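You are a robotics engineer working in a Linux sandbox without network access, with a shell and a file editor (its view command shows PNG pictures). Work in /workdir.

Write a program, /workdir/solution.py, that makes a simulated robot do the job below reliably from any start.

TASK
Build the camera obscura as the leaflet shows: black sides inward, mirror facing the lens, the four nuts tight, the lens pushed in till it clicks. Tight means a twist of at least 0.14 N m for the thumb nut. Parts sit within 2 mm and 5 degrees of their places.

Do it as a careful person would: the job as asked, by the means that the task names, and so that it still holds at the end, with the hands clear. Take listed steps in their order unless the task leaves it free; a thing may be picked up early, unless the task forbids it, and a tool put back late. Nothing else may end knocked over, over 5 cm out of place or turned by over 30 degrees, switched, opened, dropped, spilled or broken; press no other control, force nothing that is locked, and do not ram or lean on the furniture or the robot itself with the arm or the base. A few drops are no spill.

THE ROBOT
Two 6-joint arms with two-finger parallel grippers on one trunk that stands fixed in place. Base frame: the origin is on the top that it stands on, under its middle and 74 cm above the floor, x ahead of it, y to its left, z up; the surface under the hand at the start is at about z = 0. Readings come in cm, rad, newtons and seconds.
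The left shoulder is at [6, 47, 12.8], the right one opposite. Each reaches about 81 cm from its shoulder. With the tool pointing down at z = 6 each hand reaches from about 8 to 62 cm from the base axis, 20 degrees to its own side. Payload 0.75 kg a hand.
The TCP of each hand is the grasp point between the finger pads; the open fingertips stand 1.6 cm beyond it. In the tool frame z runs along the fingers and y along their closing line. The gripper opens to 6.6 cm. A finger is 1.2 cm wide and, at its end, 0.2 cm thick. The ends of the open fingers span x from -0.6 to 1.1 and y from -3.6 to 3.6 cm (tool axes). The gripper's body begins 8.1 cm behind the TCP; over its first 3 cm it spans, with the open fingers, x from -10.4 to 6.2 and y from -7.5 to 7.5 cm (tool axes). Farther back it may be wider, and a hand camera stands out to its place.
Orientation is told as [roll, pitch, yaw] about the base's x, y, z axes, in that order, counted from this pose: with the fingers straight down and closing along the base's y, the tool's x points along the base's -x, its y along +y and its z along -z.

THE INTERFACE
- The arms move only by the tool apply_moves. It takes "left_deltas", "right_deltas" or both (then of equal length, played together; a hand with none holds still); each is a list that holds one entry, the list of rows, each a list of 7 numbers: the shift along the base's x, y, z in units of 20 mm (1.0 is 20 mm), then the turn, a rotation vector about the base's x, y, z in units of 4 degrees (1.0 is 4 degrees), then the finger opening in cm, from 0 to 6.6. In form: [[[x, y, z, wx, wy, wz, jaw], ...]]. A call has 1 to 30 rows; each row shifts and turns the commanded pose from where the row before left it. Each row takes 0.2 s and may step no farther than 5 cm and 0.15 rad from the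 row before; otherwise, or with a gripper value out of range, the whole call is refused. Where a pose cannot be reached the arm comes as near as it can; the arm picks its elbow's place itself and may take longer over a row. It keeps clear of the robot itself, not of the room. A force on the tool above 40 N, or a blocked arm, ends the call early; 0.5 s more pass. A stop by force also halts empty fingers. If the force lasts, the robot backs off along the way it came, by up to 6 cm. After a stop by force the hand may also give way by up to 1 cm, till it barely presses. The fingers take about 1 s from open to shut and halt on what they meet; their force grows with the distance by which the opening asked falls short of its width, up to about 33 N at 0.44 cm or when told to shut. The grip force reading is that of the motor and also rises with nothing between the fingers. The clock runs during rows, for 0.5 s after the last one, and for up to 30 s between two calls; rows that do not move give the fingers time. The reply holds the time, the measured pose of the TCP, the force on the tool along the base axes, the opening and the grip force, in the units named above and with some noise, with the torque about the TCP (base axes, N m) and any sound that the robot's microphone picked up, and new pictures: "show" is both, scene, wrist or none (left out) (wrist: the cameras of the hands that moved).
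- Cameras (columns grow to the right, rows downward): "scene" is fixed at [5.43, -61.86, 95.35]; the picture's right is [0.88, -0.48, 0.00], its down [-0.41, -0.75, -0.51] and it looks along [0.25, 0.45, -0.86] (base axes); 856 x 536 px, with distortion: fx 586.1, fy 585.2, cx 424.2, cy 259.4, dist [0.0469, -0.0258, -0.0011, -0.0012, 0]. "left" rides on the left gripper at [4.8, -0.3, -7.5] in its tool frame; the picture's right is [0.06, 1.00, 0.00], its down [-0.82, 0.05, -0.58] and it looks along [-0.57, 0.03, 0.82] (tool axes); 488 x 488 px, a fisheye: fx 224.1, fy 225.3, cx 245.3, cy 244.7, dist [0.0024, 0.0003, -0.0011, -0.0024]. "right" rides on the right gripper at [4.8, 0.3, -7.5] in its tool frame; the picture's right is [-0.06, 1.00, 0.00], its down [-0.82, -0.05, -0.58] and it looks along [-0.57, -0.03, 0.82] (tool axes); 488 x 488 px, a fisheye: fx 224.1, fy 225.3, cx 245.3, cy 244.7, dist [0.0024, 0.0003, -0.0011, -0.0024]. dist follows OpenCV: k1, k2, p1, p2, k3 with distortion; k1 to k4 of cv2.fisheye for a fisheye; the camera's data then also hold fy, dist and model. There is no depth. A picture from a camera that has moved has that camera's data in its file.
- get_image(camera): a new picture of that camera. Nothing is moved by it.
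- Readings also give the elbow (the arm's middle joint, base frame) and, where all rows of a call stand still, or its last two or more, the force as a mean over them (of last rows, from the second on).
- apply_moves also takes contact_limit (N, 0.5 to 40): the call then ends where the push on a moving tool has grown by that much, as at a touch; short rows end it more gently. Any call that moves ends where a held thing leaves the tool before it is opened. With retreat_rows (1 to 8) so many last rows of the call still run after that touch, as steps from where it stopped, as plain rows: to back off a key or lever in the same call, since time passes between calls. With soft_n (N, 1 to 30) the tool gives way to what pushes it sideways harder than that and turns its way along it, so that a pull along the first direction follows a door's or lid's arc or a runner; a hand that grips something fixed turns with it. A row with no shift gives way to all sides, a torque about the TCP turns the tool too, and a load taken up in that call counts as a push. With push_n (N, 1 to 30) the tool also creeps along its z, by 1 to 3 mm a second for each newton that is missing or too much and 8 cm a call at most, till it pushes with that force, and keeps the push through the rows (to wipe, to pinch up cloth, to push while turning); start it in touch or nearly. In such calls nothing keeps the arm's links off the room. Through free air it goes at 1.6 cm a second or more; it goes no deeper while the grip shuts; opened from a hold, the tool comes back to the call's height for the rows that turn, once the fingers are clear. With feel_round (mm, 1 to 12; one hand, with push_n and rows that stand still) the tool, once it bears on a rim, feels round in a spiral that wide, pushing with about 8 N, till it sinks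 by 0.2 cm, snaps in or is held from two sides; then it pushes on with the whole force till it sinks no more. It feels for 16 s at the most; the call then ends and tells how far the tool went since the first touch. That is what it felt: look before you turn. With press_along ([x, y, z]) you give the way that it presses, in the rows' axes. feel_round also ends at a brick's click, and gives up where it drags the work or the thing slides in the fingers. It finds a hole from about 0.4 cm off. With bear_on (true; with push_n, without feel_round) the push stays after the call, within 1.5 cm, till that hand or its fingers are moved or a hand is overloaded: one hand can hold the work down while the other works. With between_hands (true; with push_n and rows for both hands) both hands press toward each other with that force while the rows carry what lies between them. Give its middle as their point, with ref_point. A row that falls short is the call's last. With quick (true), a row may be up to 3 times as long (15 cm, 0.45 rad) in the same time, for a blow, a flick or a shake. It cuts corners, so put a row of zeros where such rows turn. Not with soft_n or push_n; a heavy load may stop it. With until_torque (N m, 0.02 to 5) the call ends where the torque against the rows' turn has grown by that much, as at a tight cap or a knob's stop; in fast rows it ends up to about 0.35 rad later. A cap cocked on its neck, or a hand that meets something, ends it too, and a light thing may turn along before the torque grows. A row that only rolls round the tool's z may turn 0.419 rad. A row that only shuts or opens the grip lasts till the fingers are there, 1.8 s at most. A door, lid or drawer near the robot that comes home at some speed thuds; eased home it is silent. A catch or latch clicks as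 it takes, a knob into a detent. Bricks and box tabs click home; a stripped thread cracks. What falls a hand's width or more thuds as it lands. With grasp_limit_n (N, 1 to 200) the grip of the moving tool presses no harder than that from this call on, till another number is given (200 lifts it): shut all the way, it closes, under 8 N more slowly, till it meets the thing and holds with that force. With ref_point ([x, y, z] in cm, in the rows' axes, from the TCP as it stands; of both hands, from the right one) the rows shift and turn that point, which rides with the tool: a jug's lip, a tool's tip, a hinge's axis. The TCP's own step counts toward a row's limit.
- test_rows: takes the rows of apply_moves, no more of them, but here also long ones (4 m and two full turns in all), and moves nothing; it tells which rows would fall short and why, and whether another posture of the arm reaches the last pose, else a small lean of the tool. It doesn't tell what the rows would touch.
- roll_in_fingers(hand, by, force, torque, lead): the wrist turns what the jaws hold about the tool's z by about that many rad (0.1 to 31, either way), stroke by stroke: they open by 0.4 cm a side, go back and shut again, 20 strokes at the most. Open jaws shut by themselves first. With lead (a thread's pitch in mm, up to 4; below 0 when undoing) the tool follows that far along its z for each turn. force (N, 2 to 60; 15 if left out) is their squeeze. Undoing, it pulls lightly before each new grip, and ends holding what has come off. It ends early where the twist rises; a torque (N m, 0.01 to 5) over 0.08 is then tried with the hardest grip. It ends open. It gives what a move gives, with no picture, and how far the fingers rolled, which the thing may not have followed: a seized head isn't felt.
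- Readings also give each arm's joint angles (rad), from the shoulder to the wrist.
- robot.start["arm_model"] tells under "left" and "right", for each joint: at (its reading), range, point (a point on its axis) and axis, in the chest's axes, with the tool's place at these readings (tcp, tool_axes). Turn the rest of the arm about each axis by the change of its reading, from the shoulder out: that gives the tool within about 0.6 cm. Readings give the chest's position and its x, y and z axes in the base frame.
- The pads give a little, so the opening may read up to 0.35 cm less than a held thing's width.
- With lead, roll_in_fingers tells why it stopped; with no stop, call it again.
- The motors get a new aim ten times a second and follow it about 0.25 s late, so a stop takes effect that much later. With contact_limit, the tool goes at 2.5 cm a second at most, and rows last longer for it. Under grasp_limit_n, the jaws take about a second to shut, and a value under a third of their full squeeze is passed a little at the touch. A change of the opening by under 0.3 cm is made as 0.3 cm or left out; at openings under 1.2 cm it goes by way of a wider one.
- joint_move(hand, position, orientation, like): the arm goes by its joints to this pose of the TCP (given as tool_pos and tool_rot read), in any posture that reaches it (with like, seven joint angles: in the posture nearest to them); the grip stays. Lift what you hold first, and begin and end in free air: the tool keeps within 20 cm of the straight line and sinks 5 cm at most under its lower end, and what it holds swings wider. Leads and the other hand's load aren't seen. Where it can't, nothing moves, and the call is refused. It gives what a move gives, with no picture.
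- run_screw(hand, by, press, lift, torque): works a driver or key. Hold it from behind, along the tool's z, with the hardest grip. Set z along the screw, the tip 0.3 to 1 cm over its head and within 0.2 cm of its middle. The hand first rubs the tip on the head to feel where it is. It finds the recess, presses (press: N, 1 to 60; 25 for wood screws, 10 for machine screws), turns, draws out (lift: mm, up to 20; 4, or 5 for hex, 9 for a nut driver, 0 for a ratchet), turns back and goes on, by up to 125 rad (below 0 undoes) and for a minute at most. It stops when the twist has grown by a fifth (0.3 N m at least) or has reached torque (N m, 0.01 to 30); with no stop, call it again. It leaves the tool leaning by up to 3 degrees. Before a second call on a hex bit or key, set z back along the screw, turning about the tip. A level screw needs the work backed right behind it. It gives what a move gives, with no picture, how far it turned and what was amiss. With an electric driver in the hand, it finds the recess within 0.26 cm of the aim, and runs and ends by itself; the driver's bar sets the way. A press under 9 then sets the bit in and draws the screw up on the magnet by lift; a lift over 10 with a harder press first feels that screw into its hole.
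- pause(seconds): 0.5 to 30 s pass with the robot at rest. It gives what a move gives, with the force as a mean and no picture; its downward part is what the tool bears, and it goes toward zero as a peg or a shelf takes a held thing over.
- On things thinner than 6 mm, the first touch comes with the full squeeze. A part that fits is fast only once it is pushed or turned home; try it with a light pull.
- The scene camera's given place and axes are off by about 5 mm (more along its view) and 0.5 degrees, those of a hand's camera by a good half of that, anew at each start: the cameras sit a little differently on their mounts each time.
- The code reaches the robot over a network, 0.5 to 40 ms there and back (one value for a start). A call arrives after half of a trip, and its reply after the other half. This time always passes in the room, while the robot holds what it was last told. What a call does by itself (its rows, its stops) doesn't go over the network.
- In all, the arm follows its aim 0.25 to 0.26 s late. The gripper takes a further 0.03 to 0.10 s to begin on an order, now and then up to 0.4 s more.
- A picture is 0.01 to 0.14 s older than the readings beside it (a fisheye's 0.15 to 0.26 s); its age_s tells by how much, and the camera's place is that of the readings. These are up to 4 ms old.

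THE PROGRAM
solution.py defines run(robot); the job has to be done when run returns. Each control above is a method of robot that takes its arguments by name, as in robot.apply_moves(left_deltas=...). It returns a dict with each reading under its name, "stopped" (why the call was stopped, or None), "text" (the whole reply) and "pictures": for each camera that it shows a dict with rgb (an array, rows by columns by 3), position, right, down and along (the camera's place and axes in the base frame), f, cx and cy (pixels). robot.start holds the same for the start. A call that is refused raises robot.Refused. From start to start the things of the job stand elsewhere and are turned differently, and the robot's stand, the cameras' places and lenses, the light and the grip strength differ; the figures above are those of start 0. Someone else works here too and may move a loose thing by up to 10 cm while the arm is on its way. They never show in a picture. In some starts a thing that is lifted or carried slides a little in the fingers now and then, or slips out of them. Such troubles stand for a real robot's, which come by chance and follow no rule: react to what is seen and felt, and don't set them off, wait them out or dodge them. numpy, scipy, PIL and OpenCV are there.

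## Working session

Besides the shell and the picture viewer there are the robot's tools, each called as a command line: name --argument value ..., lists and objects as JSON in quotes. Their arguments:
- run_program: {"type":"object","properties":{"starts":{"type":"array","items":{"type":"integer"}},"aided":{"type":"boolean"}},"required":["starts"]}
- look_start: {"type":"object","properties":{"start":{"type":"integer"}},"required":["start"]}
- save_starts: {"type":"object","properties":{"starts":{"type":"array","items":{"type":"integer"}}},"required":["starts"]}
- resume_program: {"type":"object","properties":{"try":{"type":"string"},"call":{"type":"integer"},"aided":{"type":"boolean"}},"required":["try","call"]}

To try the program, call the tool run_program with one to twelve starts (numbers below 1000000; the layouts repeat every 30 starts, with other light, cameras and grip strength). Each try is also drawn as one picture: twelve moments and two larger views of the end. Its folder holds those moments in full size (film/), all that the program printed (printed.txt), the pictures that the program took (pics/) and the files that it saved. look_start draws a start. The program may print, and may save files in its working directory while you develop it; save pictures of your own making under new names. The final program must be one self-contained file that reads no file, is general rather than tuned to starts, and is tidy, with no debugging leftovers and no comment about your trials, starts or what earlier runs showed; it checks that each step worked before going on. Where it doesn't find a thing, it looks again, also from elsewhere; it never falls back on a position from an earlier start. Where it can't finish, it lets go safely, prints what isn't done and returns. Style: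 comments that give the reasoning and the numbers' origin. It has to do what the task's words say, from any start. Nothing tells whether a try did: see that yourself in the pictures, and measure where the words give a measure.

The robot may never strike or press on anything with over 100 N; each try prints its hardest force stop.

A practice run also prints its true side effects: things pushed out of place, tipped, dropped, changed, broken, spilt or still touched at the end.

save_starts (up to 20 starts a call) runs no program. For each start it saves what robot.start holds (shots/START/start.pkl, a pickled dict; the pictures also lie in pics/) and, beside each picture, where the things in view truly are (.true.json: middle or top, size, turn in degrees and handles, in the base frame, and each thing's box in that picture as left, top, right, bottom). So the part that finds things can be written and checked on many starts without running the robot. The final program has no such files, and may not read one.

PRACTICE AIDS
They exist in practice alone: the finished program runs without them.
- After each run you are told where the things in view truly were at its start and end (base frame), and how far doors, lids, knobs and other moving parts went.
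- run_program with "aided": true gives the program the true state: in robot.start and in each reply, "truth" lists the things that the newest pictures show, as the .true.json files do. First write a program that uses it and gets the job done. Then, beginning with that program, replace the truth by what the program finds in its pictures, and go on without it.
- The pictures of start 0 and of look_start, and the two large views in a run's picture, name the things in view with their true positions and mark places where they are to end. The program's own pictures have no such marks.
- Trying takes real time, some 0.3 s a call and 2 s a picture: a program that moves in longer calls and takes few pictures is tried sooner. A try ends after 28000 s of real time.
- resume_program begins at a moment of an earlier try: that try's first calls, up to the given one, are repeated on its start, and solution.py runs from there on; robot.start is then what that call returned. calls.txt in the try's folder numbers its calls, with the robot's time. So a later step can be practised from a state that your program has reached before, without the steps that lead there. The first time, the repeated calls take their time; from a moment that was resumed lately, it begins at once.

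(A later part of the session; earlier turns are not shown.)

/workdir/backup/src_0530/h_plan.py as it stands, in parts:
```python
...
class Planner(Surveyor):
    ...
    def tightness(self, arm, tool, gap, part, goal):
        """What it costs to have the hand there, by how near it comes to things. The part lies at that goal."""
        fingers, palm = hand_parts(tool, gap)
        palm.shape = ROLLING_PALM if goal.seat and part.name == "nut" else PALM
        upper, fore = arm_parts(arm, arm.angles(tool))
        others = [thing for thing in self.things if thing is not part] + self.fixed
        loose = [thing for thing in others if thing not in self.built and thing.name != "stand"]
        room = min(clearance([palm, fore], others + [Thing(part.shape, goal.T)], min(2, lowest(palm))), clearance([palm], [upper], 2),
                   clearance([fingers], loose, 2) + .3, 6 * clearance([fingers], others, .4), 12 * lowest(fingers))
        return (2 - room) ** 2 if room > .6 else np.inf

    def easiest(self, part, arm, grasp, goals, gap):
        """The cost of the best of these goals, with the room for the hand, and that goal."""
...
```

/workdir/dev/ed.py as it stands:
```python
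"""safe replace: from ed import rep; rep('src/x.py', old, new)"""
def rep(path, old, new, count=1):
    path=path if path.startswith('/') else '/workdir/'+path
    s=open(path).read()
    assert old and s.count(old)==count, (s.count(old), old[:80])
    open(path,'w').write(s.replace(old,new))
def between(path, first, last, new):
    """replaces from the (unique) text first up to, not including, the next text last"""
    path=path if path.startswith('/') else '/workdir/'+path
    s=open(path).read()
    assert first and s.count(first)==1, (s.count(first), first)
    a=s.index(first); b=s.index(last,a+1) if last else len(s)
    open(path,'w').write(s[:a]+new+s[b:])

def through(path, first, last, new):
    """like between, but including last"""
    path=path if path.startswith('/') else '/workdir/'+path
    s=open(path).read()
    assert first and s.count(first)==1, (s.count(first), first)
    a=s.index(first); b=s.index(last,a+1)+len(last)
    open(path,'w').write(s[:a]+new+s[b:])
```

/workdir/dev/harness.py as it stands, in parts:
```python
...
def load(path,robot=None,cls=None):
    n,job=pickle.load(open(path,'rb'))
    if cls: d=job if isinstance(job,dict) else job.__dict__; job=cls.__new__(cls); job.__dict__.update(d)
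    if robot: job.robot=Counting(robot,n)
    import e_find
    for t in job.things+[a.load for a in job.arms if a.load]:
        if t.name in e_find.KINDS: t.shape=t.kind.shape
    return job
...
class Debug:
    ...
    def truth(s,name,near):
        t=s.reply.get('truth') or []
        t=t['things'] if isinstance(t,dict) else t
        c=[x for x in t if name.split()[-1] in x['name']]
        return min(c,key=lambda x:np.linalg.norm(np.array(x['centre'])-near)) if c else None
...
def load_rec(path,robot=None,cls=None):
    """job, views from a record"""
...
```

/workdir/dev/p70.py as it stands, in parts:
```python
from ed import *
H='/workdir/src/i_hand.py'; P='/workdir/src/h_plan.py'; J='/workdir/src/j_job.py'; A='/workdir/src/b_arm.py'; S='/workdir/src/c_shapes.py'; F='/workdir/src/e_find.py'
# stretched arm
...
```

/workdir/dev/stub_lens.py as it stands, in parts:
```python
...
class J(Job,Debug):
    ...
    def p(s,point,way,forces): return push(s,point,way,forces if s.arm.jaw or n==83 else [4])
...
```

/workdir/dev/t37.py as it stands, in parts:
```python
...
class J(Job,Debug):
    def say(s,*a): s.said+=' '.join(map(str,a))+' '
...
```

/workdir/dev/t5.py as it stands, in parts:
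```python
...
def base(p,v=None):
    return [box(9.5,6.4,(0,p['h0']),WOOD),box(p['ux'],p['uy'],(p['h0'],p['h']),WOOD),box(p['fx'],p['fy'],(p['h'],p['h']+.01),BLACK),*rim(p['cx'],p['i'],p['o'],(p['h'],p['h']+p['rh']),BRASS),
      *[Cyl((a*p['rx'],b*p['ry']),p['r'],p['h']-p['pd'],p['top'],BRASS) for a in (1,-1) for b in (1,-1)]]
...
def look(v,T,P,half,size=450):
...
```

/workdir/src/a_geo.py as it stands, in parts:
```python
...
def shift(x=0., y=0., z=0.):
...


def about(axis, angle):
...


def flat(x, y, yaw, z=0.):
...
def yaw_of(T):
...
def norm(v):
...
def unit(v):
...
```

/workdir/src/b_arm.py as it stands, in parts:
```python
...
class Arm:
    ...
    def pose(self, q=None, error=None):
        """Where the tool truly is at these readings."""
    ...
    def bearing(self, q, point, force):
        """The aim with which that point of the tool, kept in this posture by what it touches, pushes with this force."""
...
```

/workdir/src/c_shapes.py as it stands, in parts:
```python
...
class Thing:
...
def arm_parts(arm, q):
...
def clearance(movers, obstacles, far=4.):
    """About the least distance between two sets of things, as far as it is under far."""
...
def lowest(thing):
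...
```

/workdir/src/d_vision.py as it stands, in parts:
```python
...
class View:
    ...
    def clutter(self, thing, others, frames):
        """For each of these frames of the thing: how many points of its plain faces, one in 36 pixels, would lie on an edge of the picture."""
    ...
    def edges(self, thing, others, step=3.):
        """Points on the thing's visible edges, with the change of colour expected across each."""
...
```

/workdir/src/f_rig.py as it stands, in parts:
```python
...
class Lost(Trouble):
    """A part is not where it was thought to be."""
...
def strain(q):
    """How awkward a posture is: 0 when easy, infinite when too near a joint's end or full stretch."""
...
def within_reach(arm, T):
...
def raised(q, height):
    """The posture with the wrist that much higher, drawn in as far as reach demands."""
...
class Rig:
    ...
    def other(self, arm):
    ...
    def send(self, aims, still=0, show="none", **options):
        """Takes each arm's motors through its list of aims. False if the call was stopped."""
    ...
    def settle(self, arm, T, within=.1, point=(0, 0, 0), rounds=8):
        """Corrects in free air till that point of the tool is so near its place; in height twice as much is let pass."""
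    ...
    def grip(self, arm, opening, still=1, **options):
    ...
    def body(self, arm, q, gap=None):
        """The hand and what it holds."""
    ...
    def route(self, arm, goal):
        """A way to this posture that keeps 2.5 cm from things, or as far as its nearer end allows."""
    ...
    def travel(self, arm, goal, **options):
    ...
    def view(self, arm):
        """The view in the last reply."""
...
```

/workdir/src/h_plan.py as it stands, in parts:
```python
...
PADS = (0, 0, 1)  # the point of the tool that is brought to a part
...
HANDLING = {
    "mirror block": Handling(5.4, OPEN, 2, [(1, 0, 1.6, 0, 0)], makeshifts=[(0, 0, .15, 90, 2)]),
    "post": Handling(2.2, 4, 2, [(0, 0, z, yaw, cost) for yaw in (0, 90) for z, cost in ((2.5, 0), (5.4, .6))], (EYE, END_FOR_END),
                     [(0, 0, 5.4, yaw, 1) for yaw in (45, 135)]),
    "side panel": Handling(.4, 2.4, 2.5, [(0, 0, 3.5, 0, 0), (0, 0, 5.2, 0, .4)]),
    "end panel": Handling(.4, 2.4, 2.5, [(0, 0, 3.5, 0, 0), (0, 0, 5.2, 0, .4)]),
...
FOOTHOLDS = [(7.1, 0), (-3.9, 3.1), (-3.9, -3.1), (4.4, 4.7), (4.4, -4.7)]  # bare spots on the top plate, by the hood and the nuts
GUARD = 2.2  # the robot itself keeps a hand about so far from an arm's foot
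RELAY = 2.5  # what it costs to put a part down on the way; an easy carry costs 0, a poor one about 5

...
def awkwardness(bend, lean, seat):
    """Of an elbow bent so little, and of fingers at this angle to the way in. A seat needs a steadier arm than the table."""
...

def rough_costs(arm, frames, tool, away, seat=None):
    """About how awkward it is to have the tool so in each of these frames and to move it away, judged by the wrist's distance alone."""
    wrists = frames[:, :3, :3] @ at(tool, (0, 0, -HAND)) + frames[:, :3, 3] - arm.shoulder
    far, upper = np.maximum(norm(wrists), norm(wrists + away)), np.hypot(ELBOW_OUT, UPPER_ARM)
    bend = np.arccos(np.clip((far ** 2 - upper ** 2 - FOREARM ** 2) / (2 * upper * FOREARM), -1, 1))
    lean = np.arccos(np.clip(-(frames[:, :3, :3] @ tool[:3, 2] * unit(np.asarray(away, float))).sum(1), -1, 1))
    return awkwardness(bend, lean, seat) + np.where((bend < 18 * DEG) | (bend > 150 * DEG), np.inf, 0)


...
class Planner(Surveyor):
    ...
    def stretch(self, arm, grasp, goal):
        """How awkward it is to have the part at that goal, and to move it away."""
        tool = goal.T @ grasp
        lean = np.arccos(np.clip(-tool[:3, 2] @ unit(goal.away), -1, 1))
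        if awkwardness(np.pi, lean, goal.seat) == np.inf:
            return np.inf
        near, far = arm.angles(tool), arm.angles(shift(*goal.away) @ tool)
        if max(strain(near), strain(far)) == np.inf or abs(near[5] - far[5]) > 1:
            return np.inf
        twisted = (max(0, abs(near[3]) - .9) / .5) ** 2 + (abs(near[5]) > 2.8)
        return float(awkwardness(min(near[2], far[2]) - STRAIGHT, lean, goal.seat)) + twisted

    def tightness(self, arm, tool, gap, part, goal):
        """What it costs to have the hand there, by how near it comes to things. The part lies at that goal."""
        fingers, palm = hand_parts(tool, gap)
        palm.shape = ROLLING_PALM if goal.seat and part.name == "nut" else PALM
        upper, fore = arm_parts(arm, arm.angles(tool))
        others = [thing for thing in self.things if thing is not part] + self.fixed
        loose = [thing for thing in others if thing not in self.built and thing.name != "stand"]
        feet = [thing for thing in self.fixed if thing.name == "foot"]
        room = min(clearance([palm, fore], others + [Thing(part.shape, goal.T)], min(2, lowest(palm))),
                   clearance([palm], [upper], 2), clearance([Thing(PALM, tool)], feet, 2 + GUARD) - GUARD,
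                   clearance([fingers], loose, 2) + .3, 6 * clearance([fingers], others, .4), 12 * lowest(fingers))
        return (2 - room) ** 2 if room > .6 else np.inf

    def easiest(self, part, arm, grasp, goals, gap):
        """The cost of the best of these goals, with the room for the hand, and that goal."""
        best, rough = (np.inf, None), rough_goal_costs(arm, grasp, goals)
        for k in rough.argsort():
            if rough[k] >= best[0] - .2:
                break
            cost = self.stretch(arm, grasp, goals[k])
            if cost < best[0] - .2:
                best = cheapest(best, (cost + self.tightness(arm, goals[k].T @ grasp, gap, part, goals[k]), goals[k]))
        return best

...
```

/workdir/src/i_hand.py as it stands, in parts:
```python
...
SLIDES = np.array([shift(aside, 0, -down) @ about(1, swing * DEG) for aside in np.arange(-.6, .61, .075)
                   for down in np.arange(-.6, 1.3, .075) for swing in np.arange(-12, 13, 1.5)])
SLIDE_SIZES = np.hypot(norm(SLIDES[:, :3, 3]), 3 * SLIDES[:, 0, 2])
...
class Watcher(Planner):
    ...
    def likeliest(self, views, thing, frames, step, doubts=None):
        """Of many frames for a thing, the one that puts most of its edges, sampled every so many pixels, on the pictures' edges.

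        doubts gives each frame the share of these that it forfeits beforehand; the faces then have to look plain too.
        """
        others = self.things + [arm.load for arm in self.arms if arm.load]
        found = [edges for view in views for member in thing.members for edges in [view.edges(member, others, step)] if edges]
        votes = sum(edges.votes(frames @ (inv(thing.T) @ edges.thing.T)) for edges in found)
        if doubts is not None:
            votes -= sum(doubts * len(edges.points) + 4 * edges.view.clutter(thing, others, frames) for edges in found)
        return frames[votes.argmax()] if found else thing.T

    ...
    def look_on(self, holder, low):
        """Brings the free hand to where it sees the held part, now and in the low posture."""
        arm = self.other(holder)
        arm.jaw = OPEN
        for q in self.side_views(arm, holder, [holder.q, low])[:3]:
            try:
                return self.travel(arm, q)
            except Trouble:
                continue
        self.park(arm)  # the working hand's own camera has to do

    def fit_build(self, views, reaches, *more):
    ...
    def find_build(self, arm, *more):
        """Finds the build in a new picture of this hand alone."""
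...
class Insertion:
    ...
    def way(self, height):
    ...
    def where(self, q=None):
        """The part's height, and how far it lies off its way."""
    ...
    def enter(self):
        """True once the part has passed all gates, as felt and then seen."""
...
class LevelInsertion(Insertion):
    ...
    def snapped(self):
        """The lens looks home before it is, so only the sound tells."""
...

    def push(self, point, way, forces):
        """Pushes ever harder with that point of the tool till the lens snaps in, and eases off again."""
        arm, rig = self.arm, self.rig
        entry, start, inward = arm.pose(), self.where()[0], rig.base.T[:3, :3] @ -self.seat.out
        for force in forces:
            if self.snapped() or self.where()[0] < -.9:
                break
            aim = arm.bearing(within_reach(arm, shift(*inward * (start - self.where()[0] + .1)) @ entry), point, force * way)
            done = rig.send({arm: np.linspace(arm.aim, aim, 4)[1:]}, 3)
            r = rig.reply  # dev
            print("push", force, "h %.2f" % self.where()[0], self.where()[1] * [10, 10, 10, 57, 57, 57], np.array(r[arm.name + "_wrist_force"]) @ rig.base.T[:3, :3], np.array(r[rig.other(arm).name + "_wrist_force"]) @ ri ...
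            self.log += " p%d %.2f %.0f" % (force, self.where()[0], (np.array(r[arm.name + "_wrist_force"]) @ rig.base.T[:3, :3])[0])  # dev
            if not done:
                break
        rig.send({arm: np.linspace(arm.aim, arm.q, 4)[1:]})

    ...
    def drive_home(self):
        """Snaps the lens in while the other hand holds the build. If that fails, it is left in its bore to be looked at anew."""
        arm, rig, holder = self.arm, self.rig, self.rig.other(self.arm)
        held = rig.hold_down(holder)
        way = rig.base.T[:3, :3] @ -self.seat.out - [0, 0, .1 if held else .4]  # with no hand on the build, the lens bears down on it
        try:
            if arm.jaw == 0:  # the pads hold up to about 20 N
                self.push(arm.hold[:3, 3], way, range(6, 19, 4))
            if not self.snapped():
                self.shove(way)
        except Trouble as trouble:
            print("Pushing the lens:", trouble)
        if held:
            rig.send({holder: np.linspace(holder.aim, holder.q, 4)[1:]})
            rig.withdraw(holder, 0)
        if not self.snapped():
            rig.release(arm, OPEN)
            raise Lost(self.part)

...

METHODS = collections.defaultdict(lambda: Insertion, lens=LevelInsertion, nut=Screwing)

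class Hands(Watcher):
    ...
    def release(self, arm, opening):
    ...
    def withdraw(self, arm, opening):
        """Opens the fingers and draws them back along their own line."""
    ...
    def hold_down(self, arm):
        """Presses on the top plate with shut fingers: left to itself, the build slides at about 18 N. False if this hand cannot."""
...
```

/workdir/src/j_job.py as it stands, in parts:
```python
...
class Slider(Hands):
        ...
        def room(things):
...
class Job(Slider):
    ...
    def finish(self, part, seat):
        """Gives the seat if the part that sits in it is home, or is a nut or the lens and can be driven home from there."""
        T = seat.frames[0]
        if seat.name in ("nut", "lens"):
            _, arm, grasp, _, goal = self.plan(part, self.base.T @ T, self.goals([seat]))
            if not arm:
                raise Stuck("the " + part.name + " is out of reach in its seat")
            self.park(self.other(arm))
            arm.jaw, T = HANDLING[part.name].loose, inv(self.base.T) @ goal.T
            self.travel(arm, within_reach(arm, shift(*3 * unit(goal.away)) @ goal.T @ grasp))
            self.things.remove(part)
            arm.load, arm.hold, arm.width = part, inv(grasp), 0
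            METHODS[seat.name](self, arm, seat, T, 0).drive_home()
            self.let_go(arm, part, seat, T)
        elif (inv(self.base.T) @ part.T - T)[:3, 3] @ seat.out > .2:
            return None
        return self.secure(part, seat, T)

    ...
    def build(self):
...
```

```bash
cd /workdir; cat src/d_vision.py; cat dev/t59.py; ls runs/064_start66/ | head -50; grep -n "load " runs/064_start66/log.txt | tail -30 | cut -c1-120
```

```text
from c_shapes import *

# ---------------------------------------------------------------- pictures

COARSE = np.stack(np.meshgrid(*[np.arange(1., 488, 3)] * 2), -1).reshape(-1, 2)  # every third pixel


def cast(things, eye, rays):
    """What each ray meets first: its distance, the normal and stuff there, and which thing (-1: the table)."""
    depth, normals = np.full(len(rays), np.inf), np.tile([0, 0, 1.], (len(rays), 1))
    stuff, which = np.full(len(rays), TABLE), np.full(len(rays), -1)
    for number, thing in enumerate(things):
        way = thing.middle - eye
        slack = way @ way - thing.shape.radius ** 2
        some = np.nonzero(rays @ way > np.sqrt(slack))[0] if slack > 0 else np.arange(len(rays))
        if len(some):
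            axes = thing.T[:3, :3]
            local_eye, local_rays = (eye - thing.T[:3, 3]) @ axes, rays[some] @ axes
            for solid in thing.shape.solids:
                distance, normal, kind = solid.hit(local_eye, local_rays)
                nearer = distance < depth[some]
                met = some[nearer]
                depth[met], normals[met], stuff[met], which[met] = distance[nearer], normal[nearer] @ axes.T, kind[nearer], number
    return depth, normals, stuff, which


class View:
    """A hand camera's picture, placed by the arm's readings."""
    RIM = 240  # the fisheye's circle, in pixels

    def __init__(self, arm, picture, robot=()):
        self.arm, self.q, self.gap, self.slack, self.robot = arm, arm.q, arm.gap, np.zeros(6), robot
        self.focal, self.centre = np.array([picture["f"], picture["fy"]]), np.array([picture["cx"], picture["cy"]])
        self.bend, self.rgb = np.r_[picture["dist"][::-1], 1], picture["rgb"]
        # The table is the brightest large thing in sight; all colours are taken relative to it.
        some = self.rgb[:260:4, ::4].reshape(-1, 3).astype(np.float32)
        self.white = np.median(some[some.sum(1) >= np.percentile(some.sum(1), 70)], 0)
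        self.fingers = Shape(*sum(fingers(self.gap), []), RAIL)
        self.place()

    def place(self):
        self.tool = self.arm.pose(self.q)
        self.T = self.tool @ self.arm.mount @ twist(self.slack)
        self.eye, self.hand = self.T[:3, 3], Thing(self.fingers, self.T @ inv(self.arm.mount))

    def pixels(self, points):
        """Of points in the camera's own axes."""
        radius = np.hypot(points[..., 0], points[..., 1]) + 1e-9
        angle = np.arctan2(radius, points[..., 2])
        return points[..., :2] * (angle * np.polyval(self.bend, np.minimum(angle ** 2, 2)) / radius)[..., None] * self.focal + self.centre

    def project(self, points):
        return self.pixels(at(inv(self.T), points))

    def rays(self, pixels):
        plain = (pixels - self.centre) / self.focal
        angle = radius = norm(plain) + 1e-9
        for _ in range(2):
            angle = radius / np.polyval(self.bend, np.minimum(angle ** 2, 2))
        return np.c_[plain * (np.sin(angle) / radius)[:, None], np.cos(angle)] @ self.T[:3, :3].T

    def shows(self, pixels):
        return norm(pixels - 243.5) < self.RIM

    def slopes(self):
        """How fast the colour changes along the rows and the columns, as a share of the brightness, so that black on black shows."""
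        colour = cv2.GaussianBlur(self.rgb / self.white, (0, 0), .9)
        return [np.gradient(colour, axis=axis) / (colour.mean(2, keepdims=True) + .15) for axis in (1, 0)]

    def places(self, points, frames):
        """The pixels of a thing's points, for each of these frames of it."""
        to_camera = inv(self.T) @ frames
        points = points @ to_camera[:, :3, :3].transpose(0, 2, 1) + to_camera[:, None, :3, 3]
        return self.pixels(points.astype(np.float32)).astype(np.float32)

    def scene(self, thing, others):
        return [thing, *[other for other in others if other is not thing], self.hand, *self.robot]

    def clutter(self, thing, others, frames):
        """For each of these frames of the thing: how many points of its plain faces, one in 36 pixels, would lie on an edge of the picture."""
        rays = self.rays(COARSE)
        depth, normals, stuff, which = cast(self.scene(thing, others), self.eye, rays)
        own = (which == 0) & (stuff != ANY) & self.shows(COARSE)
        surface = np.c_[own * (2 + 2 * stuff), np.minimum(depth, 99) / 1.5, normals / .6].astype(np.float32).reshape(163, 163, -1)
        even = np.max([cv2.morphologyEx(layer, cv2.MORPH_GRADIENT, np.ones((3, 3))) for layer in cv2.split(surface)], 0) < 1
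        some = own & even.ravel() & (COARSE % 6 == 1).all(1)
        if not some.any():
            return 0
        steep = np.square(self.slopes()).sum((0, 3))
        edges = cv2.GaussianBlur(steep / (steep + .12 ** 2), (0, 0), 1.2)
        return cv2.remap(edges, self.places(at(inv(thing.T), self.eye + rays[some] * depth[some, None]), frames), None, cv2.INTER_LINEAR).sum(1)

    def edges(self, thing, others, step=3.):
        """Points on the thing's visible edges, with the change of colour expected across each."""
        to_camera = inv(self.T) @ thing.T
        middle = at(to_camera, thing.shape.middle)
        if np.arccos(middle[2] / norm(middle)) - thing.shape.radius / norm(middle) > 1.1:
            return None
        eye = at(inv(thing.T), self.eye)
        lines = np.vstack([solid.outline(eye) for solid in thing.shape.solids])
        ends = self.pixels(at(to_camera, lines))
        points, ways = spread(lines, norm(ends[:, 1] - ends[:, 0]), step)
        pixels = self.pixels(at(to_camera, points))
        points, ways, pixels = [a[self.shows(pixels)] for a in (points, ways, pixels)]
        if len(points) < 8:
            return None
        across = unit(self.pixels(at(to_camera, points + .01 * ways)) - pixels)[:, ::-1] * [-1, 1]
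        # Rays half a pixel to either side of each point tell what lies there, a third whether it is hidden.
        sight = at(thing.T, points) - self.eye
        rays = np.vstack([self.rays(pixels - across / 2), self.rays(pixels + across / 2), unit(sight)])
        depth, normals, stuff, which = [a.reshape(3, len(points), *a.shape[1:]) for a in cast(self.scene(thing, others), self.eye, rays)]
        met = np.minimum(depth, 1e3)[..., None] * rays.reshape(3, -1, 3)
        crease = ((normals[0] * normals[1]).sum(1) < .8) | (np.abs(((met[0] - met[1]) * normals[0]).sum(1)) > .1)
        seen = (depth[2] > norm(sight) - .05) & (which[:2] == 0).any(0) & (crease | (stuff[0] != stuff[1]))
        seen &= ~((which[:2] > 0) & (depth[:2] < norm(sight) - 1)).any(0)
        colour = TINT[stuff] * (.75 + .25 * normals[..., 2:])
        change = (colour[1] - colour[0]) * (stuff[:2] != ANY).all(0)[:, None]
        return Edges(self, thing, points[seen], across[seen], change[seen]) if seen.sum() >= 8 else None


class Edges:
    """Points on a thing's edges in one view, and where the picture really has them."""

    def __init__(self, view, thing, points, across, change):
        self.view, self.thing, self.points, self.across, self.change = view, thing, points, across, change
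        self.strong = norm(change) > .2

    def in_camera(self):
        return at(inv(self.view.T) @ self.thing.T, self.points)

    def match(self, reach):
        """Looks across each edge, so many pixels far, for the expected change of colour."""
        pixels, steps = self.view.pixels(self.in_camera()), np.arange(-reach - 1.5, reach + 1.51, .5)
        line = pixels[:, None] + steps[:, None] * self.across[:, None]
        strip = (line[:, None] + np.array([-1, 0, 1])[:, None, None] * (self.across[:, ::-1] * [1, -1])[:, None, None])
        colours = cv2.remap(self.view.rgb, strip.reshape(len(line), -1, 2).astype(np.float32), None, cv2.INTER_LINEAR)
        glare = colours[..., 0].max(1) > 245  # there a top face may be as bright as the table, or brighter
        colours = colours.reshape(len(line), 3, -1, 3).mean(1) / self.view.white
        slope, steps = colours[:, 3:] - colours[:, :-3], (steps[3:] + steps[:-3]) / 2
        answer = np.where(self.strong[:, None], (slope * unit(self.change)[:, None]).sum(2), norm(slope))
        answer = np.where(glare[:, None], np.maximum(answer, .7 * norm(slope)), answer)
        inner, half = answer[:, 1:-1], np.maximum(np.where(glare, .15, .35) * norm(self.change), .08)
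        peaks = (inner >= answer[:, :-2]) & (inner > answer[:, 2:]) & (inner > .03)
        belief = np.where(peaks, inner / (np.abs(inner) + half[:, None]), 0)
        best, rows = (belief * np.exp(-.72 * (steps[1:-1] / reach) ** 2)).argmax(1), np.arange(len(line))
        a, b, c = [answer[rows, best + k] for k in range(3)]
        self.goal = (pixels * self.across).sum(1) + steps[best + 1] + .25 * (a - c) / np.minimum(a - 2 * b + c, -1e-6)
        self.belief = belief[rows, best]
        self.weight = self.belief * np.where(self.strong, 1, .4)

    def votes(self, frames):
        """For each of these frames of the thing: how many of the points would then lie on an edge of the picture."""
        pixels = self.view.places(self.points, frames)
        slope = sum(cv2.remap(slopes, pixels, None, cv2.INTER_LINEAR) * self.across[:, k, None] for k, slopes in enumerate(self.view.slopes()))
        answer = np.maximum((slope * unit(self.change)).sum(2) * self.strong, .6 * norm(slope))
        return (answer ** 2 / (answer ** 2 + .05 ** 2)).sum(1)

    def misses(self):
        return self.goal - (self.view.pixels(self.in_camera()) * self.across).sum(1)

    def equations(self, scale):
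        """Normal equations for a shift and turn of the camera; points far off count little."""
        points = self.in_camera()
        level = (self.view.pixels(points + 1e-4 * np.r_[np.zeros((1, 3)), np.eye(3)][:, None]) * self.across).sum(2)
        slope, miss = (level[1:] - level[0]).T / 1e-4, self.goal - level[0]
        J = -np.c_[slope, np.cross(points, slope)]
        weighted = J.T * (self.weight / (1 + (miss / scale) ** 2))
        return weighted @ J, weighted @ miss

    def agreement(self):
        """For each point, from 0 to 1: how clearly the picture has an edge just there."""
        return np.minimum(self.belief / .45, 1) * np.exp(-.5 * (self.misses() / .8) ** 2)


def carried(T):
    """Takes a shift and turn in frame T's axes to the axes that T is given in."""
    axes = T[:3, :3]
    return np.block([[axes, np.cross(T[:3, 3], axes.T).T], [np.zeros((3, 3)), axes]])


# How far one picture's camera may lie from where the calibrated arm puts it (cm, rad).
CAMERA_SLACK = np.repeat([.06, .15 * DEG], 3)


def adjust(views, loose, others, reaches, calibrate=False, shaky={}):
    """Moves things till their edges lie on the pictures' edges, searching ever less far.

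    loose maps each thing to how far it may shift and turn along the axes of its pivot, shaky does the same for
    cameras. With calibrate, the arms' errors are found too. Gives the edges as last matched.
    """
    arms = list(dict.fromkeys(view.arm for view in views)) if calibrate else []
    shaky = dict.fromkeys(views, CAMERA_SLACK) if calibrate else shaky
    sizes = {**loose, **dict.fromkeys(arms, ERROR_SIZE), **shaky}
    ends = np.cumsum([len(size) for size in sizes.values()])
    index = {key: np.arange(end - len(sizes[key]), end) for key, end in zip(sizes, ends)}
    stiffness, guess = 1 / np.square(np.concatenate(list(sizes.values()))), {thing: thing.T for thing in loose}
    owner = {member: thing for thing in loose for member in thing.members}
    x = np.concatenate([np.zeros(6 * len(loose)), *[arm.error for arm in arms], *[view.slack for view in shaky]])
    for number, reach in enumerate(reaches):
        if number % 2 == 0:
            found = [view.edges(member, [*owner, *others]) for view in views for member in owner]
            found = [edges for edges in found if edges]
            levers = {view: np.array([untwist(inv(view.tool @ view.arm.mount) @ view.arm.pose(view.q, view.arm.error + nudge)
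                                              @ view.arm.mount) for nudge in 1e-5 * np.eye(len(ERROR_SIZE))]).T / 1e-5
                      for view in views if calibrate}
        for edges in found:
            edges.match(reach)
        for scale in np.maximum(reach * np.array([.6, .3, .15]), .5):
            H, g = np.diag(stiffness), -stiffness * x
            for edges in found:
                view, thing, (A, b) = edges.view, owner[edges.thing], edges.equations(scale)
                M, where = -carried(inv(view.T) @ thing.T @ thing.pivot), index[thing]
                if calibrate:
                    M, where = np.c_[M, levers[view]], np.r_[where, index[view.arm]]
                if view in shaky:
                    M, where = np.c_[M, np.eye(6)], np.r_[where, index[view]]
                H[np.ix_(where, where)] += M.T @ A @ M
                g[where] += M.T @ b
            x = x + np.linalg.solve(H, g)
            for thing in loose:
                thing.put(guess[thing] @ thing.pivot @ twist(x[index[thing]]) @ inv(thing.pivot))
            for arm in arms:
                arm.error = x[index[arm]]
            for view in shaky:
                view.slack = x[index[view]]
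                view.place()
    return found


def agreement(found):
    """The share of the clear edges that the pictures confirm."""
    marks = np.concatenate([[0], *[edges.agreement()[edges.strong] for edges in found]])
    return marks.sum() / (len(marks) + 4)


def centre_camera(arm, views):
    """The camera sits a few millimetres off its given place; the fingers in its pictures tell by how much."""
    corrections = []
    for view in views:
        blades = fingers(view.gap)[0]
        for blade in blades:
            blade.lines = blade.lines[[4, 5, 8, 10]]  # the tip's and the two long edges that are sharp
        model, view.hand = Thing(Shape(*blades), view.tool), Thing(Shape(RAIL), view.tool)
        fit = agreement(adjust([view], {model: np.repeat([.3, .003], 3)}, [], (14, 10, 6, 4, 2, 1.5)))
        corrections.append((fit, untwist(inv(model.T) @ view.tool)))
    best = sorted(corrections, key=lambda pair: -pair[0])[:5]
    arm.mount = twist(np.median([six for _, six in best], 0)) @ arm.mount
    for view in views:
        view.place()
"""check new see_load against truth on 062 records"""
import os; os.environ['OPENBLAS_NUM_THREADS']='1'
from harness import *
from j_job import *
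cv2.setNumThreads(1)
class J(Job,Debug):
    def show(s,*a): pass
res={}
for f in sorted(glob.glob('/workdir/runs/%s_*/rec_*_build.pkl'%sys.argv[1]))[int(sys.argv[2])::int(sys.argv[3])]:
    job,views=load_rec(f[14:],None,J); arm=views[0].arm; part=arm.load
    if not part: continue
    part.shape=part.kind.shape
    t=job.truth(part.name if part.name!='lens' else 'in its barrel',part.middle) or job.truth('lens',part.middle); b=job.truth('base',job.base.middle)
    if not t or not b or norm(np.array(t['centre'])-part.middle)>5: continue
    true=at(job.base.T@inv(flat(*b['centre'][:2],b['yaw']*DEG)),t['centre'])
    t0=time.process_time(); job.see_load(views); dt=time.process_time()-t0
    res.setdefault(part.name,[]).append([*(part.middle-true)*10,dt])
for k,v in res.items():
    v=np.array(v); print(k,len(v),'mean',v.mean(0),'sd',v.std(0),'max',np.abs(v).max(0))
calls.txt
dbg_000_26.png
dbg_001_28.png
dbg_002_33.png
dbg_003_45.png
dbg_004_48.png
dbg_005_58.png
dbg_006_60.png
dbg_007_63.png
dbg_008_73.png
dbg_009_75.png
dbg_010_77.png
dbg_011_81.png
dbg_012_88.png
dbg_013_88.png
dbg_014_88.png
dbg_015_88.png
dbg_016_90.png
dbg_017_90.png
dbg_018_90.png
dbg_019_90.png
dbg_020_99.png
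dbg_021_99.png
dbg_022_99.png
dbg_023_99.png
dbg_024_103.png
dbg_025_103.png
dbg_026_103.png
dbg_027_103.png
dbg_028_109.png
dbg_029_109.png
dbg_030_109.png
dbg_031_109.png
dbg_032_113.png
dbg_033_113.png
dbg_034_113.png
dbg_035_113.png
dbg_036_116.png
dbg_037_116.png
dbg_038_116.png
dbg_039_116.png
dbg_040_119.png
dbg_041_122.png
dbg_042_124.png
dbg_043_126.png
dbg_044_132.png
dbg_045_132.png
dbg_046_132.png
dbg_047_132.png
dbg_048_134.png
328:   367 load 0.77 mm [-0.6 -5.3 -3.3] deg [-4.5  0.5  0. ]
331:   371 load 1.48 mm [ 0.6  8.9 -2.9] deg [ 9.  -0.6 -0. ]
334:   375 load 0.49 mm [ 0.4  3.5 -0.1] deg [-3.   0.3  0. ]
336:   379 load 0.41 mm [-0.2 -2.4 -1.9] deg [-3.   0.2  0. ]
345:   386 load 0.80 mm [ 0.1  1.5 -6.7] deg [-4.5  0.3  0. ]
347:   390 load 1.77 mm [ -0.5 -13.8  -5.4] deg [-9.   0.4  0. ]
349:   393 load 1.35 mm [ -0.  -11.4  -2.3] deg [-6.  0.  0.]
351:   395 load 1.54 mm [  0.3 -12.3  -5.5] deg [-6.  -0.1  0. ]
358:   401 load 1.86 mm [  0.7 -14.6  -7. ] deg [-7.5 -0.4  0. ]
361:   403 load 0.65 mm [ 0.4 -4.2 -4.3] deg [-1.5 -0.1  0. ]
363:   407 load 1.40 mm [  1.1 -11.9  -1.8] deg [-6.  -0.5  0. ]
365:   409 load 1.45 mm [  1.5 -12.3  -4.1] deg [-4.5 -0.5  0. ]
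367:   412 load 1.43 mm [  1.5 -12.   -4.5] deg [-4.5 -0.6  0. ]
374:   418 load 2.46 mm [  2.9 -20.3  -7.6] deg [-8.9 -1.3  0. ]
378:   420 load 1.01 mm [ 1.5 -7.9 -5.3] deg [-1.5 -0.3 -0. ]
381:   424 load 1.65 mm [  2.6 -13.8  -5.6] deg [-4.4 -0.8  0. ]
384:   427 load 1.63 mm [  2.9 -13.6  -5.2] deg [-4.4 -0.9  0. ]
387:   430 load 1.75 mm [  3.4 -15.   -4.9] deg [-4.4 -1.   0. ]
395:   436 load 2.67 mm [  5.7 -23.   -5.8] deg [-7.3 -1.8  0. ]
398:   438 load 0.48 mm [ 0.8 -2.9 -3.8] deg [-0.  0.  0.]
400:   441 load 1.50 mm [  3.5 -12.9  -4.6] deg [-2.9 -0.8 -0. ]
402:   443 load 1.86 mm [  4.6 -15.8  -5. ] deg [-4.3 -1.2 -0. ]
404:   447 load 1.81 mm [  4.9 -15.   -5.6] deg [-4.3 -1.4  0. ]
411:   453 load 2.69 mm [  7.4 -23.7  -0.8] deg [-5.7 -1.8  0. ]
414:   455 load 0.44 mm [ 0.7 -2.1 -3.8] deg [ 0.  0. -0.]
416:   458 load 1.63 mm [  4.5 -13.   -5.6] deg [-4.2 -1.5  0. ]
418:   460 load 1.64 mm [  5.3 -14.3  -0.2] deg [-2.8 -1.   0. ]
420:   462 load 1.71 mm [  5.5 -14.5  -4.5] deg [-2.8 -1.1 -0. ]
425:   465 load 2.50 mm [  8.2 -21.6  -4.8] deg [-4.2 -1.6  0. ]
429:   467 load 1.11 mm [ 2.  -4.9 -9.2] deg [-1.4 -0.6  0. ]
```

```bash
cd /workdir; cat > dev/t71.py <<'E'
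"""see_load: gain of the best frame over staying, with and without clutter"""
import os; os.environ['OPENBLAS_NUM_THREADS']='1'
from harness import *
from j_job import *
cv2.setNumThreads(1)
class J(Job,Debug):
    def show(s,*a): pass
from multiprocessing import Pool
def one(f):
    job,views=load_rec(f[14:],None,J); arm=views[0].arm; part=arm.load
    if not part or part.name not in NAMES: return
    part.shape=part.kind.shape
    tool=arm.pose()
    pads = flat(*at(tool, PADS)[:2], yaw_of(tool @ about(2, np.pi / 2)) - np.pi / 2, at(tool, PADS)[2])
    frames = pads @ SLIDES @ (inv(pads) @ part.T); zero=SLIDE_SIZES.argmin()
    others = job.things + [part]
    found=[e for v in views for e in [v.edges(part,others,4)] if e]
    if not found: return f[14:]+' none'
    n=[len(e.points) for e in found]
    votes=sum(e.votes(frames) for e in found); doubts=.04*np.minimum(SLIDE_SIZES,.8)*sum(n)
    cl=sum(e.view.clutter(part,others,frames) for e in found)+0*votes
    out='%s %s n%s v0 %.2f c0 %.2f |'%(f[14:].split('_build')[0].replace('start','').replace('rec_',''),part.name[:4],n,votes[zero]/sum(n),4*cl[zero]/sum(n))
    for w in (4,0):
        k=(votes-doubts-w*cl).argmax()
        far=norm(at(frames[k],part.shape.skin)-at(part.T,part.shape.skin)).max()
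        out+=' far %.2f v %+.2f c %+.2f |'%(far,(votes[k]-votes[zero])/sum(n),4*(cl[k]-cl[zero])/sum(n))
    return out
NAMES=sys.argv[1].split(',')
fs=[]
for d in sys.argv[2:]: fs+=sorted(glob.glob('/workdir/runs/%s_build.pkl'%d))
with Pool(2) as p:
    for s in p.imap(one,fs):
        if s: print(s,flush=True)
E
cd dev; time python t71.py lens '064_start66/rec_03[3-6]*' '064_start67/rec_04[01]*' '063_start6[25]/rec_[01][09]*' '063_start7[13]/rec_0[89]*' '063_start82/rec_0[89]*' '063_start66/rec_09[0-3]*'
```

```text
064_66/0343 lens n[129, 68] v0 0.76 c0 1.18 | far 0.16 v -0.00 c -0.04 | far 0.08 v +0.01 c -0.02 |
064_66/0345 lens n[119, 51] v0 0.78 c0 1.47 | far 0.08 v +0.00 c -0.01 | far 0.08 v +0.00 c -0.01 |
064_66/0351 lens n[95, 26] v0 0.83 c0 1.81 | far 1.67 v -0.33 c -0.37 | far 0.08 v +0.01 c +0.01 |
064_66/0353 lens n[124, 73] v0 0.34 c0 0.81 | far 0.90 v +0.16 c +0.01 | far 0.90 v +0.16 c +0.01 |
064_66/0355 lens n[159, 57] v0 0.43 c0 0.75 | far 1.49 v -0.07 c -0.12 | far 0.07 v +0.01 c -0.00 |
064_66/0359 lens n[154, 70] v0 0.27 c0 0.58 | far 1.15 v +0.03 c -0.02 | far 0.87 v +0.08 c +0.10 |
064_66/0362 lens n[133, 72] v0 0.22 c0 0.48 | far 1.70 v +0.09 c -0.09 | far 1.41 v +0.10 c -0.04 |
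064_66/0367 lens n[126, 86] v0 0.29 c0 0.29 | far 0.77 v +0.09 c -0.03 | far 0.53 v +0.10 c +0.00 |
064_67/0400 lens n[101, 11] v0 0.84 c0 2.03 | far 0.15 v +0.00 c -0.01 | far 0.00 v +0.00 c +0.00 |
063_62/0939 lens n[154, 50] v0 0.54 c0 0.76 | far 0.30 v +0.32 c -0.13 | far 0.21 v +0.32 c -0.12 |
063_62/0941 lens n[154, 48] v0 0.81 c0 0.67 | far 0.13 v +0.07 c -0.03 | far 0.13 v +0.07 c -0.03 |
063_62/0944 lens n[155, 40] v0 0.85 c0 0.63 | far 0.18 v +0.01 c +0.00 | far 0.14 v +0.02 c +0.03 |
063_65/1062 lens n[150, 16] v0 0.88 c0 0.56 | far 0.00 v +0.00 c +0.00 | far 0.23 v +0.02 c +0.03 |
063_65/1064 lens n[150] v0 0.87 c0 0.63 | far 0.00 v +0.00 c +0.00 | far 0.18 v +0.01 c +0.01 |
063_65/1068 lens n[150] v0 0.69 c0 0.67 | far 0.21 v +0.20 c -0.03 | far 0.35 v +0.22 c +0.01 |
063_71/0890 lens n[155, 66] v0 0.82 c0 0.62 | far 0.26 v +0.02 c +0.00 | far 0.18 v +0.03 c +0.02 |
063_71/0894 lens n[155, 43] v0 0.85 c0 0.63 | far 0.08 v +0.02 c -0.00 | far 0.14 v +0.03 c +0.02 |
063_71/0898 lens n[157, 18] v0 0.78 c0 0.72 | far 0.17 v +0.13 c -0.01 | far 0.22 v +0.13 c +0.00 |
063_73/0826 lens n[174, 36] v0 0.75 c0 0.55 | far 0.08 v +0.01 c -0.00 | far 0.08 v +0.01 c -0.00 |
063_73/0828 lens n[175, 40] v0 0.78 c0 0.55 | far 0.08 v +0.01 c -0.00 | far 0.08 v +0.01 c -0.00 |
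063_73/0833 lens n[151, 34] v0 0.77 c0 0.59 | far 0.00 v +0.00 c +0.00 | far 0.00 v +0.00 c +0.00 |
063_82/0885 lens n[176] v0 0.79 c0 0.44 | far 0.00 v +0.00 c +0.00 | far 0.00 v +0.00 c +0.00 |
063_82/0887 lens n[176] v0 0.81 c0 0.43 | far 0.00 v +0.00 c +0.00 | far 0.00 v +0.00 c +0.00 |
063_82/0891 lens n[161] v0 0.53 c0 0.65 | far 0.35 v +0.20 c -0.21 | far 0.35 v +0.20 c -0.21 |
063_66/0908 lens n[163, 46] v0 0.85 c0 0.47 | far 0.09 v +0.01 c -0.00 | far 0.08 v +0.01 c +0.01 |
063_66/0911 lens n[162, 47] v0 0.83 c0 0.46 | far 0.00 v +0.00 c +0.00 | far 0.00 v +0.00 c +0.00 |
063_66/0914 lens n[162, 28] v0 0.87 c0 0.50 | far 0.09 v +0.02 c -0.00 | far 0.09 v +0.02 c -0.00 |
063_66/0931 lens n[161, 50] v0 0.63 c0 0.59 | far 0.59 v +0.10 c -0.04 | far 0.59 v +0.10 c -0.04 |
063_66/0934 lens n[157, 49] v0 0.74 c0 0.59 | far 0.00 v +0.00 c +0.00 | far 0.08 v +0.01 c +0.01 |
063_66/0937 lens n[157, 41] v0 0.64 c0 0.70 | far 0.67 v -0.01 c -0.17 | far 0.21 v +0.04 c +0.00 |
real	0m9.544s
user	0m15.274s
sys	0m1.826s
```

```bash
cd /workdir/dev; ls ../runs/063_*/rec_*_build.pkl | wc -l; time python t71.py 'mirror block,post,side panel,end panel,lens board,top plate,nut,screen,hood' '063_start6*/rec_*' '063_start7*/rec_*' '064_*/rec_*' > /tmp/t71.txt; wc -l /tmp/t71.txt; awk -F'|' '{split($2,a," "); if (a[4]+0 < -0.015) print}' /tmp/t71.txt | cut -c1-150 | head -40
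```

```text
910
391 /tmp/t71.txt
real	1m56.691s
user	3m14.530s
sys	0m33.175s
```

```bash
cd /workdir/dev; head -3 /tmp/t71.txt; awk -F'|' '{split($2,a," "); if (a[4]+0 < -0.004) print}' /tmp/t71.txt | cut -c1-150 | head -20; echo; awk -F'|' '{split($2,a," "); split($3,b," "); d=a[2]-b[2]; if (d>.3||d<-.3) print}' /tmp/t71.txt | cut -c1-150 | head -30
```

```text
063_60/0056 mirr n[426, 96] v0 0.71 c0 0.01 | far 0.11 v +0.01 c +0.00 | far 0.11 v +0.01 c +0.00 |
063_60/0058 mirr n[428, 97] v0 0.75 c0 0.01 | far 0.00 v +0.00 c +0.00 | far 0.00 v +0.00 c +0.00 |
063_60/0061 mirr n[424, 84] v0 0.72 c0 0.01 | far 0.33 v +0.03 c -0.00 | far 0.33 v +0.03 c -0.00 |

063_60/0105 post n[144, 150] v0 0.64 c0 0.19 | far 0.14 v +0.10 c -0.05 | far 0.53 v +0.12 c +0.03 |
063_60/0107 post n[145, 148] v0 0.68 c0 0.17 | far 0.11 v +0.06 c -0.04 | far 0.43 v +0.07 c +0.01 |
063_60/0364 side n[133, 54] v0 0.73 c0 0.21 | far 0.00 v +0.00 c +0.00 | far 0.35 v +0.01 c +0.00 |
063_60/0389 side n[123, 54] v0 0.76 c0 0.24 | far 0.24 v +0.02 c -0.00 | far 0.54 v +0.03 c +0.01 |
063_60/0418 side n[125, 65] v0 0.77 c0 0.24 | far 0.78 v +0.03 c -0.03 | far 0.24 v +0.04 c -0.01 |
064_83/0073 mirr n[268, 42] v0 0.50 c0 0.15 | far 0.08 v +0.02 c +0.01 | far 1.33 v +0.07 c +0.13 |
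064_83/0075 mirr n[269, 41] v0 0.47 c0 0.17 | far 0.18 v +0.09 c +0.04 | far 1.42 v +0.15 c +0.18 |
064_83/0078 mirr n[241, 25] v0 0.51 c0 0.21 | far 0.11 v +0.15 c +0.04 | far 1.21 v +0.18 c +0.33 |
```

```bash
cd /workdir; cat > dev/p72.py <<'E'
from ed import *
H='/workdir/src/h_plan.py'; I='/workdir/src/i_hand.py'; J='/workdir/src/j_job.py'
rep(H,'''GUARD = 2.2  # the robot itself keeps a hand about so far from an arm's foot
''','''GUARD = 2.2  # the robot itself may refuse to bring a palm nearer than this to an arm's foot
''')
between(H,'''        feet = [thing for thing in self.fixed if thing.name == "foot"]
''','''
    def easiest(''','''        room = min(clearance([palm, fore], others + [Thing(part.shape, goal.T)], min(2, lowest(palm))), clearance([palm], [upper], 2),
                   clearance([fingers], loose, 2) + .3, 6 * clearance([fingers], others, .4), 12 * lowest(fingers))
        guarded = 2 + GUARD - clearance([Thing(PALM, tool)], [thing for thing in self.fixed if thing.name == "foot"], 2 + GUARD)
        return (2 - room) ** 2 + guarded ** 2 if room > .6 else np.inf
''')
rep(H,'''def rough_costs(arm, frames, tool, away, seat=None):''','''def leverage(arm, frames, away):
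    """The cost of a level push across the arm. The waist stalls at about 10 N m, so 25 N can be had up to a lever of 40 cm."""
    return (np.maximum(0, np.abs(np.cross(frames[..., :3, 3] - arm.shoulder, unit(away))[..., 2]) - 32) / 7) ** 2


def rough_costs(arm, frames, tool, away, seat=None):''')
rep(H,'''    wrists = frames[:, :3, :3] @ at(tool, (0, 0, -HAND)) + frames[:, :3, 3] - arm.shoulder
''','''    wrists, away = frames[:, :3, :3] @ at(tool, (0, 0, -HAND)) + frames[:, :3, 3] - arm.shoulder, np.asarray(away, float)
''')
rep(H,'unit(np.asarray(away, float))).sum(1)','unit(away)).sum(1)')
rep(H,'''    return awkwardness(bend, lean, seat) + np.where((bend''','''    return awkwardness(bend, lean, seat) + leverage(arm, frames, away) + np.where((bend''')
rep(H,'''lean, goal.seat)) + twisted''','''lean, goal.seat) + leverage(arm, goal.T, goal.away)) + twisted''')
rep(I,'''        doubts gives each frame the share of these that it forfeits beforehand; the faces then have to look plain too.
''','''        doubts gives each frame the share of these that it forfeits beforehand. The frames that do at least as well
        as the least doubted one are then also judged by how plain the faces look.
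''')
rep(I,'''        if doubts is not None:
            votes -= sum(doubts * len(edges.points) + 4 * edges.view.clutter(thing, others, frames) for edges in found)
''','''        if found and doubts is not None:
            votes[votes < votes[doubts.argmin()]] = -np.inf
            votes -= sum(doubts * len(edges.points) + 4 * edges.view.clutter(thing, others, frames) for edges in found)
''')
between(I,'''    def push(self, point, way, forces):''','''METHODS = ''','''    def push(self, way):
        """Pushes that way ever harder till the lens snaps in, and eases off again. The robot stops itself at 40 N."""
        arm, rig = self.arm, self.rig
        entry, start, inward = arm.pose(), self.where()[0], rig.base.T[:3, :3] @ -self.seat.out
        for force in range(6, 35, 4):
            if self.snapped() or self.where()[0] < -.9:
                break
            aim = arm.bearing(within_reach(arm, shift(*inward * (start - self.where()[0] + .1)) @ entry), arm.hold[:3, 3], force * way)
            done = rig.send({arm: np.linspace(arm.aim, aim, 4)[1:]}, 3)
            r = rig.reply  # dev
            print("push", force, "h %.2f" % self.where()[0], self.where()[1] * [10, 10, 10, 57, 57, 57], np.array(r[arm.name + "_wrist_force"]) @ rig.base.T[:3, :3], np.array(r[rig.other(arm).name + "_wrist_force"]) @ rig.base.T[:3, :3], [t and (t["centre"], t["yaw"], t["tilt"]) for t in (rig.truth("base", rig.base.middle), rig.truth("lens", self.way(0)[:3, 3]))], flush=True)  # dev
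            self.log += " p%d %.2f %.0f" % (force, self.where()[0], (np.array(r[arm.name + "_wrist_force"]) @ rig.base.T[:3, :3])[0])  # dev
            if not done:
                break
        rig.send({arm: np.linspace(arm.aim, arm.q, 4)[1:]})

    def snap_in(self):
        """Pushes the lens home while the other hand holds the build. False if no snap is heard."""
        rig, holder = self.rig, self.rig.other(self.arm)
        rig.send({self.arm: [self.arm.q]})
        held = rig.hold_down(holder)
        try:  # with no hand on the build, the lens has to bear down on it
            self.push(rig.base.T[:3, :3] @ -self.seat.out - [0, 0, .1 if held else .4])
        finally:
            if held:
                rig.send({holder: np.linspace(holder.aim, holder.q, 4)[1:]})
                rig.withdraw(holder, 0)
        return self.snapped()

    def drive_home(self):
        """For a lens that lies loose in its bore. If it does not snap in, it is left there to be looked at anew."""
        arm, rig = self.arm, self.rig
        rig.find_build(arm)
        rig.settle(arm, self.tool(.2), .1, PADS, 4)
        rig.grip(arm, 0)
        if abs(arm.gap - HANDLING["lens"].width) > .4 or not self.snap_in():
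            rig.release(arm, HANDLING["lens"].opening)
            raise Lost(self.part)

    def run(self):
        return self.enter() and not self.snapped() and self.snap_in() or self.snapped()


''')
rep(I,'''            except Trouble:
                self.say("TROUBLE within", __import__("sys").exc_info()[1])  # dev
                pass
''','''            except Trouble as trouble:
                print("Trying the", seat.name, "again:", trouble)
                self.say("TROUBLE within", trouble)  # dev
''')
rep(J,'''            self.travel(arm, within_reach(arm, shift(*3 * unit(goal.away)) @ goal.T @ grasp))
''','''            self.travel(arm, within_reach(arm, goal.T @ grasp @ shift(z=-4)))
''')
E
cd dev; python p72.py; cd ../src; python -c "import j_job"; cd ../dev; (OPENBLAS_NUM_THREADS=1 python t37.py > /tmp/t37.txt 2>&1 &) ; grep -n "TROUBLE\|take\|relay\|STOPPED\|LOST" ../runs/064_start83/log.txt | head -30 | cut -c1-150
```

```text
13:  take mirror block right cost 1.5 lean 0 
38:  take post right cost 0.0 lean 0 
42:  take post right cost 0.0 lean 0 
77:  take post right cost 0.0 lean 0 
119:  take post left cost 1.0 lean 15 
123:  take post left cost 0.3 lean 15 
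162:  take post left cost 1.0 lean 15 
166:  take post left cost 1.0 lean 15 
203:  take post left cost 7.9 lean 60 relay
207:  take post left cost 7.9 lean 60 relay
219:TROUBLE no clear way for the left arm #269
220:TROUBLE no clear way for the left arm #269
221:TROUBLE no clear way for the left arm #269
222:TROUBLE no clear way for the left arm #269
223:TROUBLE no clear way for the left arm #269
224:TROUBLE no clear way for the left arm #269
225:TROUBLE no clear way for the left arm #269
226:TROUBLE no clear way for the left arm #269
227:TROUBLE no clear way for the left arm #269
228:TROUBLE no clear way for the left arm #269
229:TROUBLE no clear way for the left arm #269
242:STOPPED too many setbacks 13 588.6
```

```bash
cd /workdir/dev; sed -n 200,250p ../runs/064_start83/log.txt | cut -c1-170; cat > t72.py <<'E'
from harness import *
from j_job import *
class J(Job,Debug): pass
job=load('/workdir/runs/064_start83/fail.pkl',None,J)
arm=job.left; part=arm.load
print(arm.q, strain(arm.q), job.room(arm,arm.q), arm.pose()[:3,3], part.home.T[:3,3], job.floor)
for t in job.things+job.fixed:
    c=clearance(job.body(arm,arm.q)+arm_parts(arm,arm.q)[1:],[t],6)
    if c<6: print(t.name,c,t.middle)
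for h in (1,2,4,8,13): q=raised(arm.q,h); print(h,job.room(arm,q),arm.pose(q)[:3,3],strain(q))
print(job.room(arm,HOME))
try: print(len(job.route(arm,HOME)))
except Trouble as t: print(t)
grasp=inv(arm.hold)
g=job.easiest(part,arm,grasp,[part.home],HANDLING['post'].loose); print(g)
tool=part.home.T@grasp; q=within_reach(arm,shift(*part.home.away+[0,0,.5])@tool); print(q,job.room(arm,q))
E
python t72.py
```

```text
   246 post 0.71 0.70 mm [0.5 0.4 0.4] deg [-0.5 -0.6 -0.1]
 ?0.71 [ 0 -1  0] [0 1 0] 0.0 t0
   grooves [402.  30. -30. 350.]
  take post left cost 7.9 lean 60 relay
   248 post 0.44 0.45 0.50 0.50 mm [-1.1  0.3  1.9] deg [ -0.1  -0.  179.9]
   bare 0.01 of 467
   grooves [  4.   4. -66. -65.]
  take post left cost 7.9 lean 60 relay
   251 post 0.68 mm [-0.9  0.2 -0.4] deg [ 0.  -0.  -1.8]
   bare 0.01 of 449
   grooves [   9. -110. -105.    9.]
   258 post 0.76 mm [-0.5 -0.   0.4] deg [ 0.  0. -2.]
   bare 0.01 of 725
   grooves [  15. -158. -152.   15.]
   267 post 0.83 mm [-0.2  0.2 -0. ] deg [0.  0.  0.3]
   bare 0.00 of 1163
   grooves [  21. -219. -212.   21.]
   267 at grasp off mm [1.  0.5 2.1] deg [ 0.1 -0.   0.2] Fz 0.0 gap 4.05
   268 shut off mm [-0.   0.6 -1. ] deg [ 0.1  0.2 -0. ] Fz 0.2 gap 2.12
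TROUBLE no clear way for the left arm #269
TROUBLE no clear way for the left arm #269
TROUBLE no clear way for the left arm #269
TROUBLE no clear way for the left arm #269
TROUBLE no clear way for the left arm #269
TROUBLE no clear way for the left arm #269
TROUBLE no clear way for the left arm #269
TROUBLE no clear way for the left arm #269
TROUBLE no clear way for the left arm #269
TROUBLE no clear way for the left arm #269
TROUBLE no clear way for the left arm #269
Traceback (most recent call last):
  File "solution.py", line 28, in run
    job.build(); say('BUILT',job.reply['clock'])
    ~~~~~~~~~^^
  File "solution.py", line 15, in build
    self.open_seats.remove(self.persist(lambda: self.carry_out(*self.next_carry(seats)), seats))
                           ~~~~~~~~~~~~^^^^^^^^^^^^^^^^^^^^^^^^^^^^^^^^^^^^^^^^^^^^^^^^^^^^^^^^
  File "/workdir/src/j_job.py", line 302, in persist
    raise Stuck("too many setbacks")
f_rig.Stuck: too many setbacks

[fail] call 269 t=589 cpu=105
STOPPED too many setbacks 13 588.6
While clearing the hands: no clear way for the left arm
[-0.19  1.19  0.4  -0.97  1.38  1.47] inf 1.2045137605858705 [65.84 19.78  7.75] [65.58 18.89  0.19] 0
leaflet 1.2045137605858705 [62.43 -6.53 14.  ]
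crock 1.664553177523807 [71.75 64.   12.  ]
1 1.209291992322581 [65.83 19.78 10.42] inf
2 1.2424758710155002 [65.65 19.81 10.35] inf
4 1.289334408051712 [65.33 19.86 11.74] inf
8 1.4885754712932637 [64.55 19.99 15.73] inf
13 1.9386505413270714 [63.18 20.23 20.72] inf
4.0
no clear way for the left arm
(inf, None)
[-0.19  1.15  0.52 -0.99  1.33  1.53] 1.2805209564236801
```

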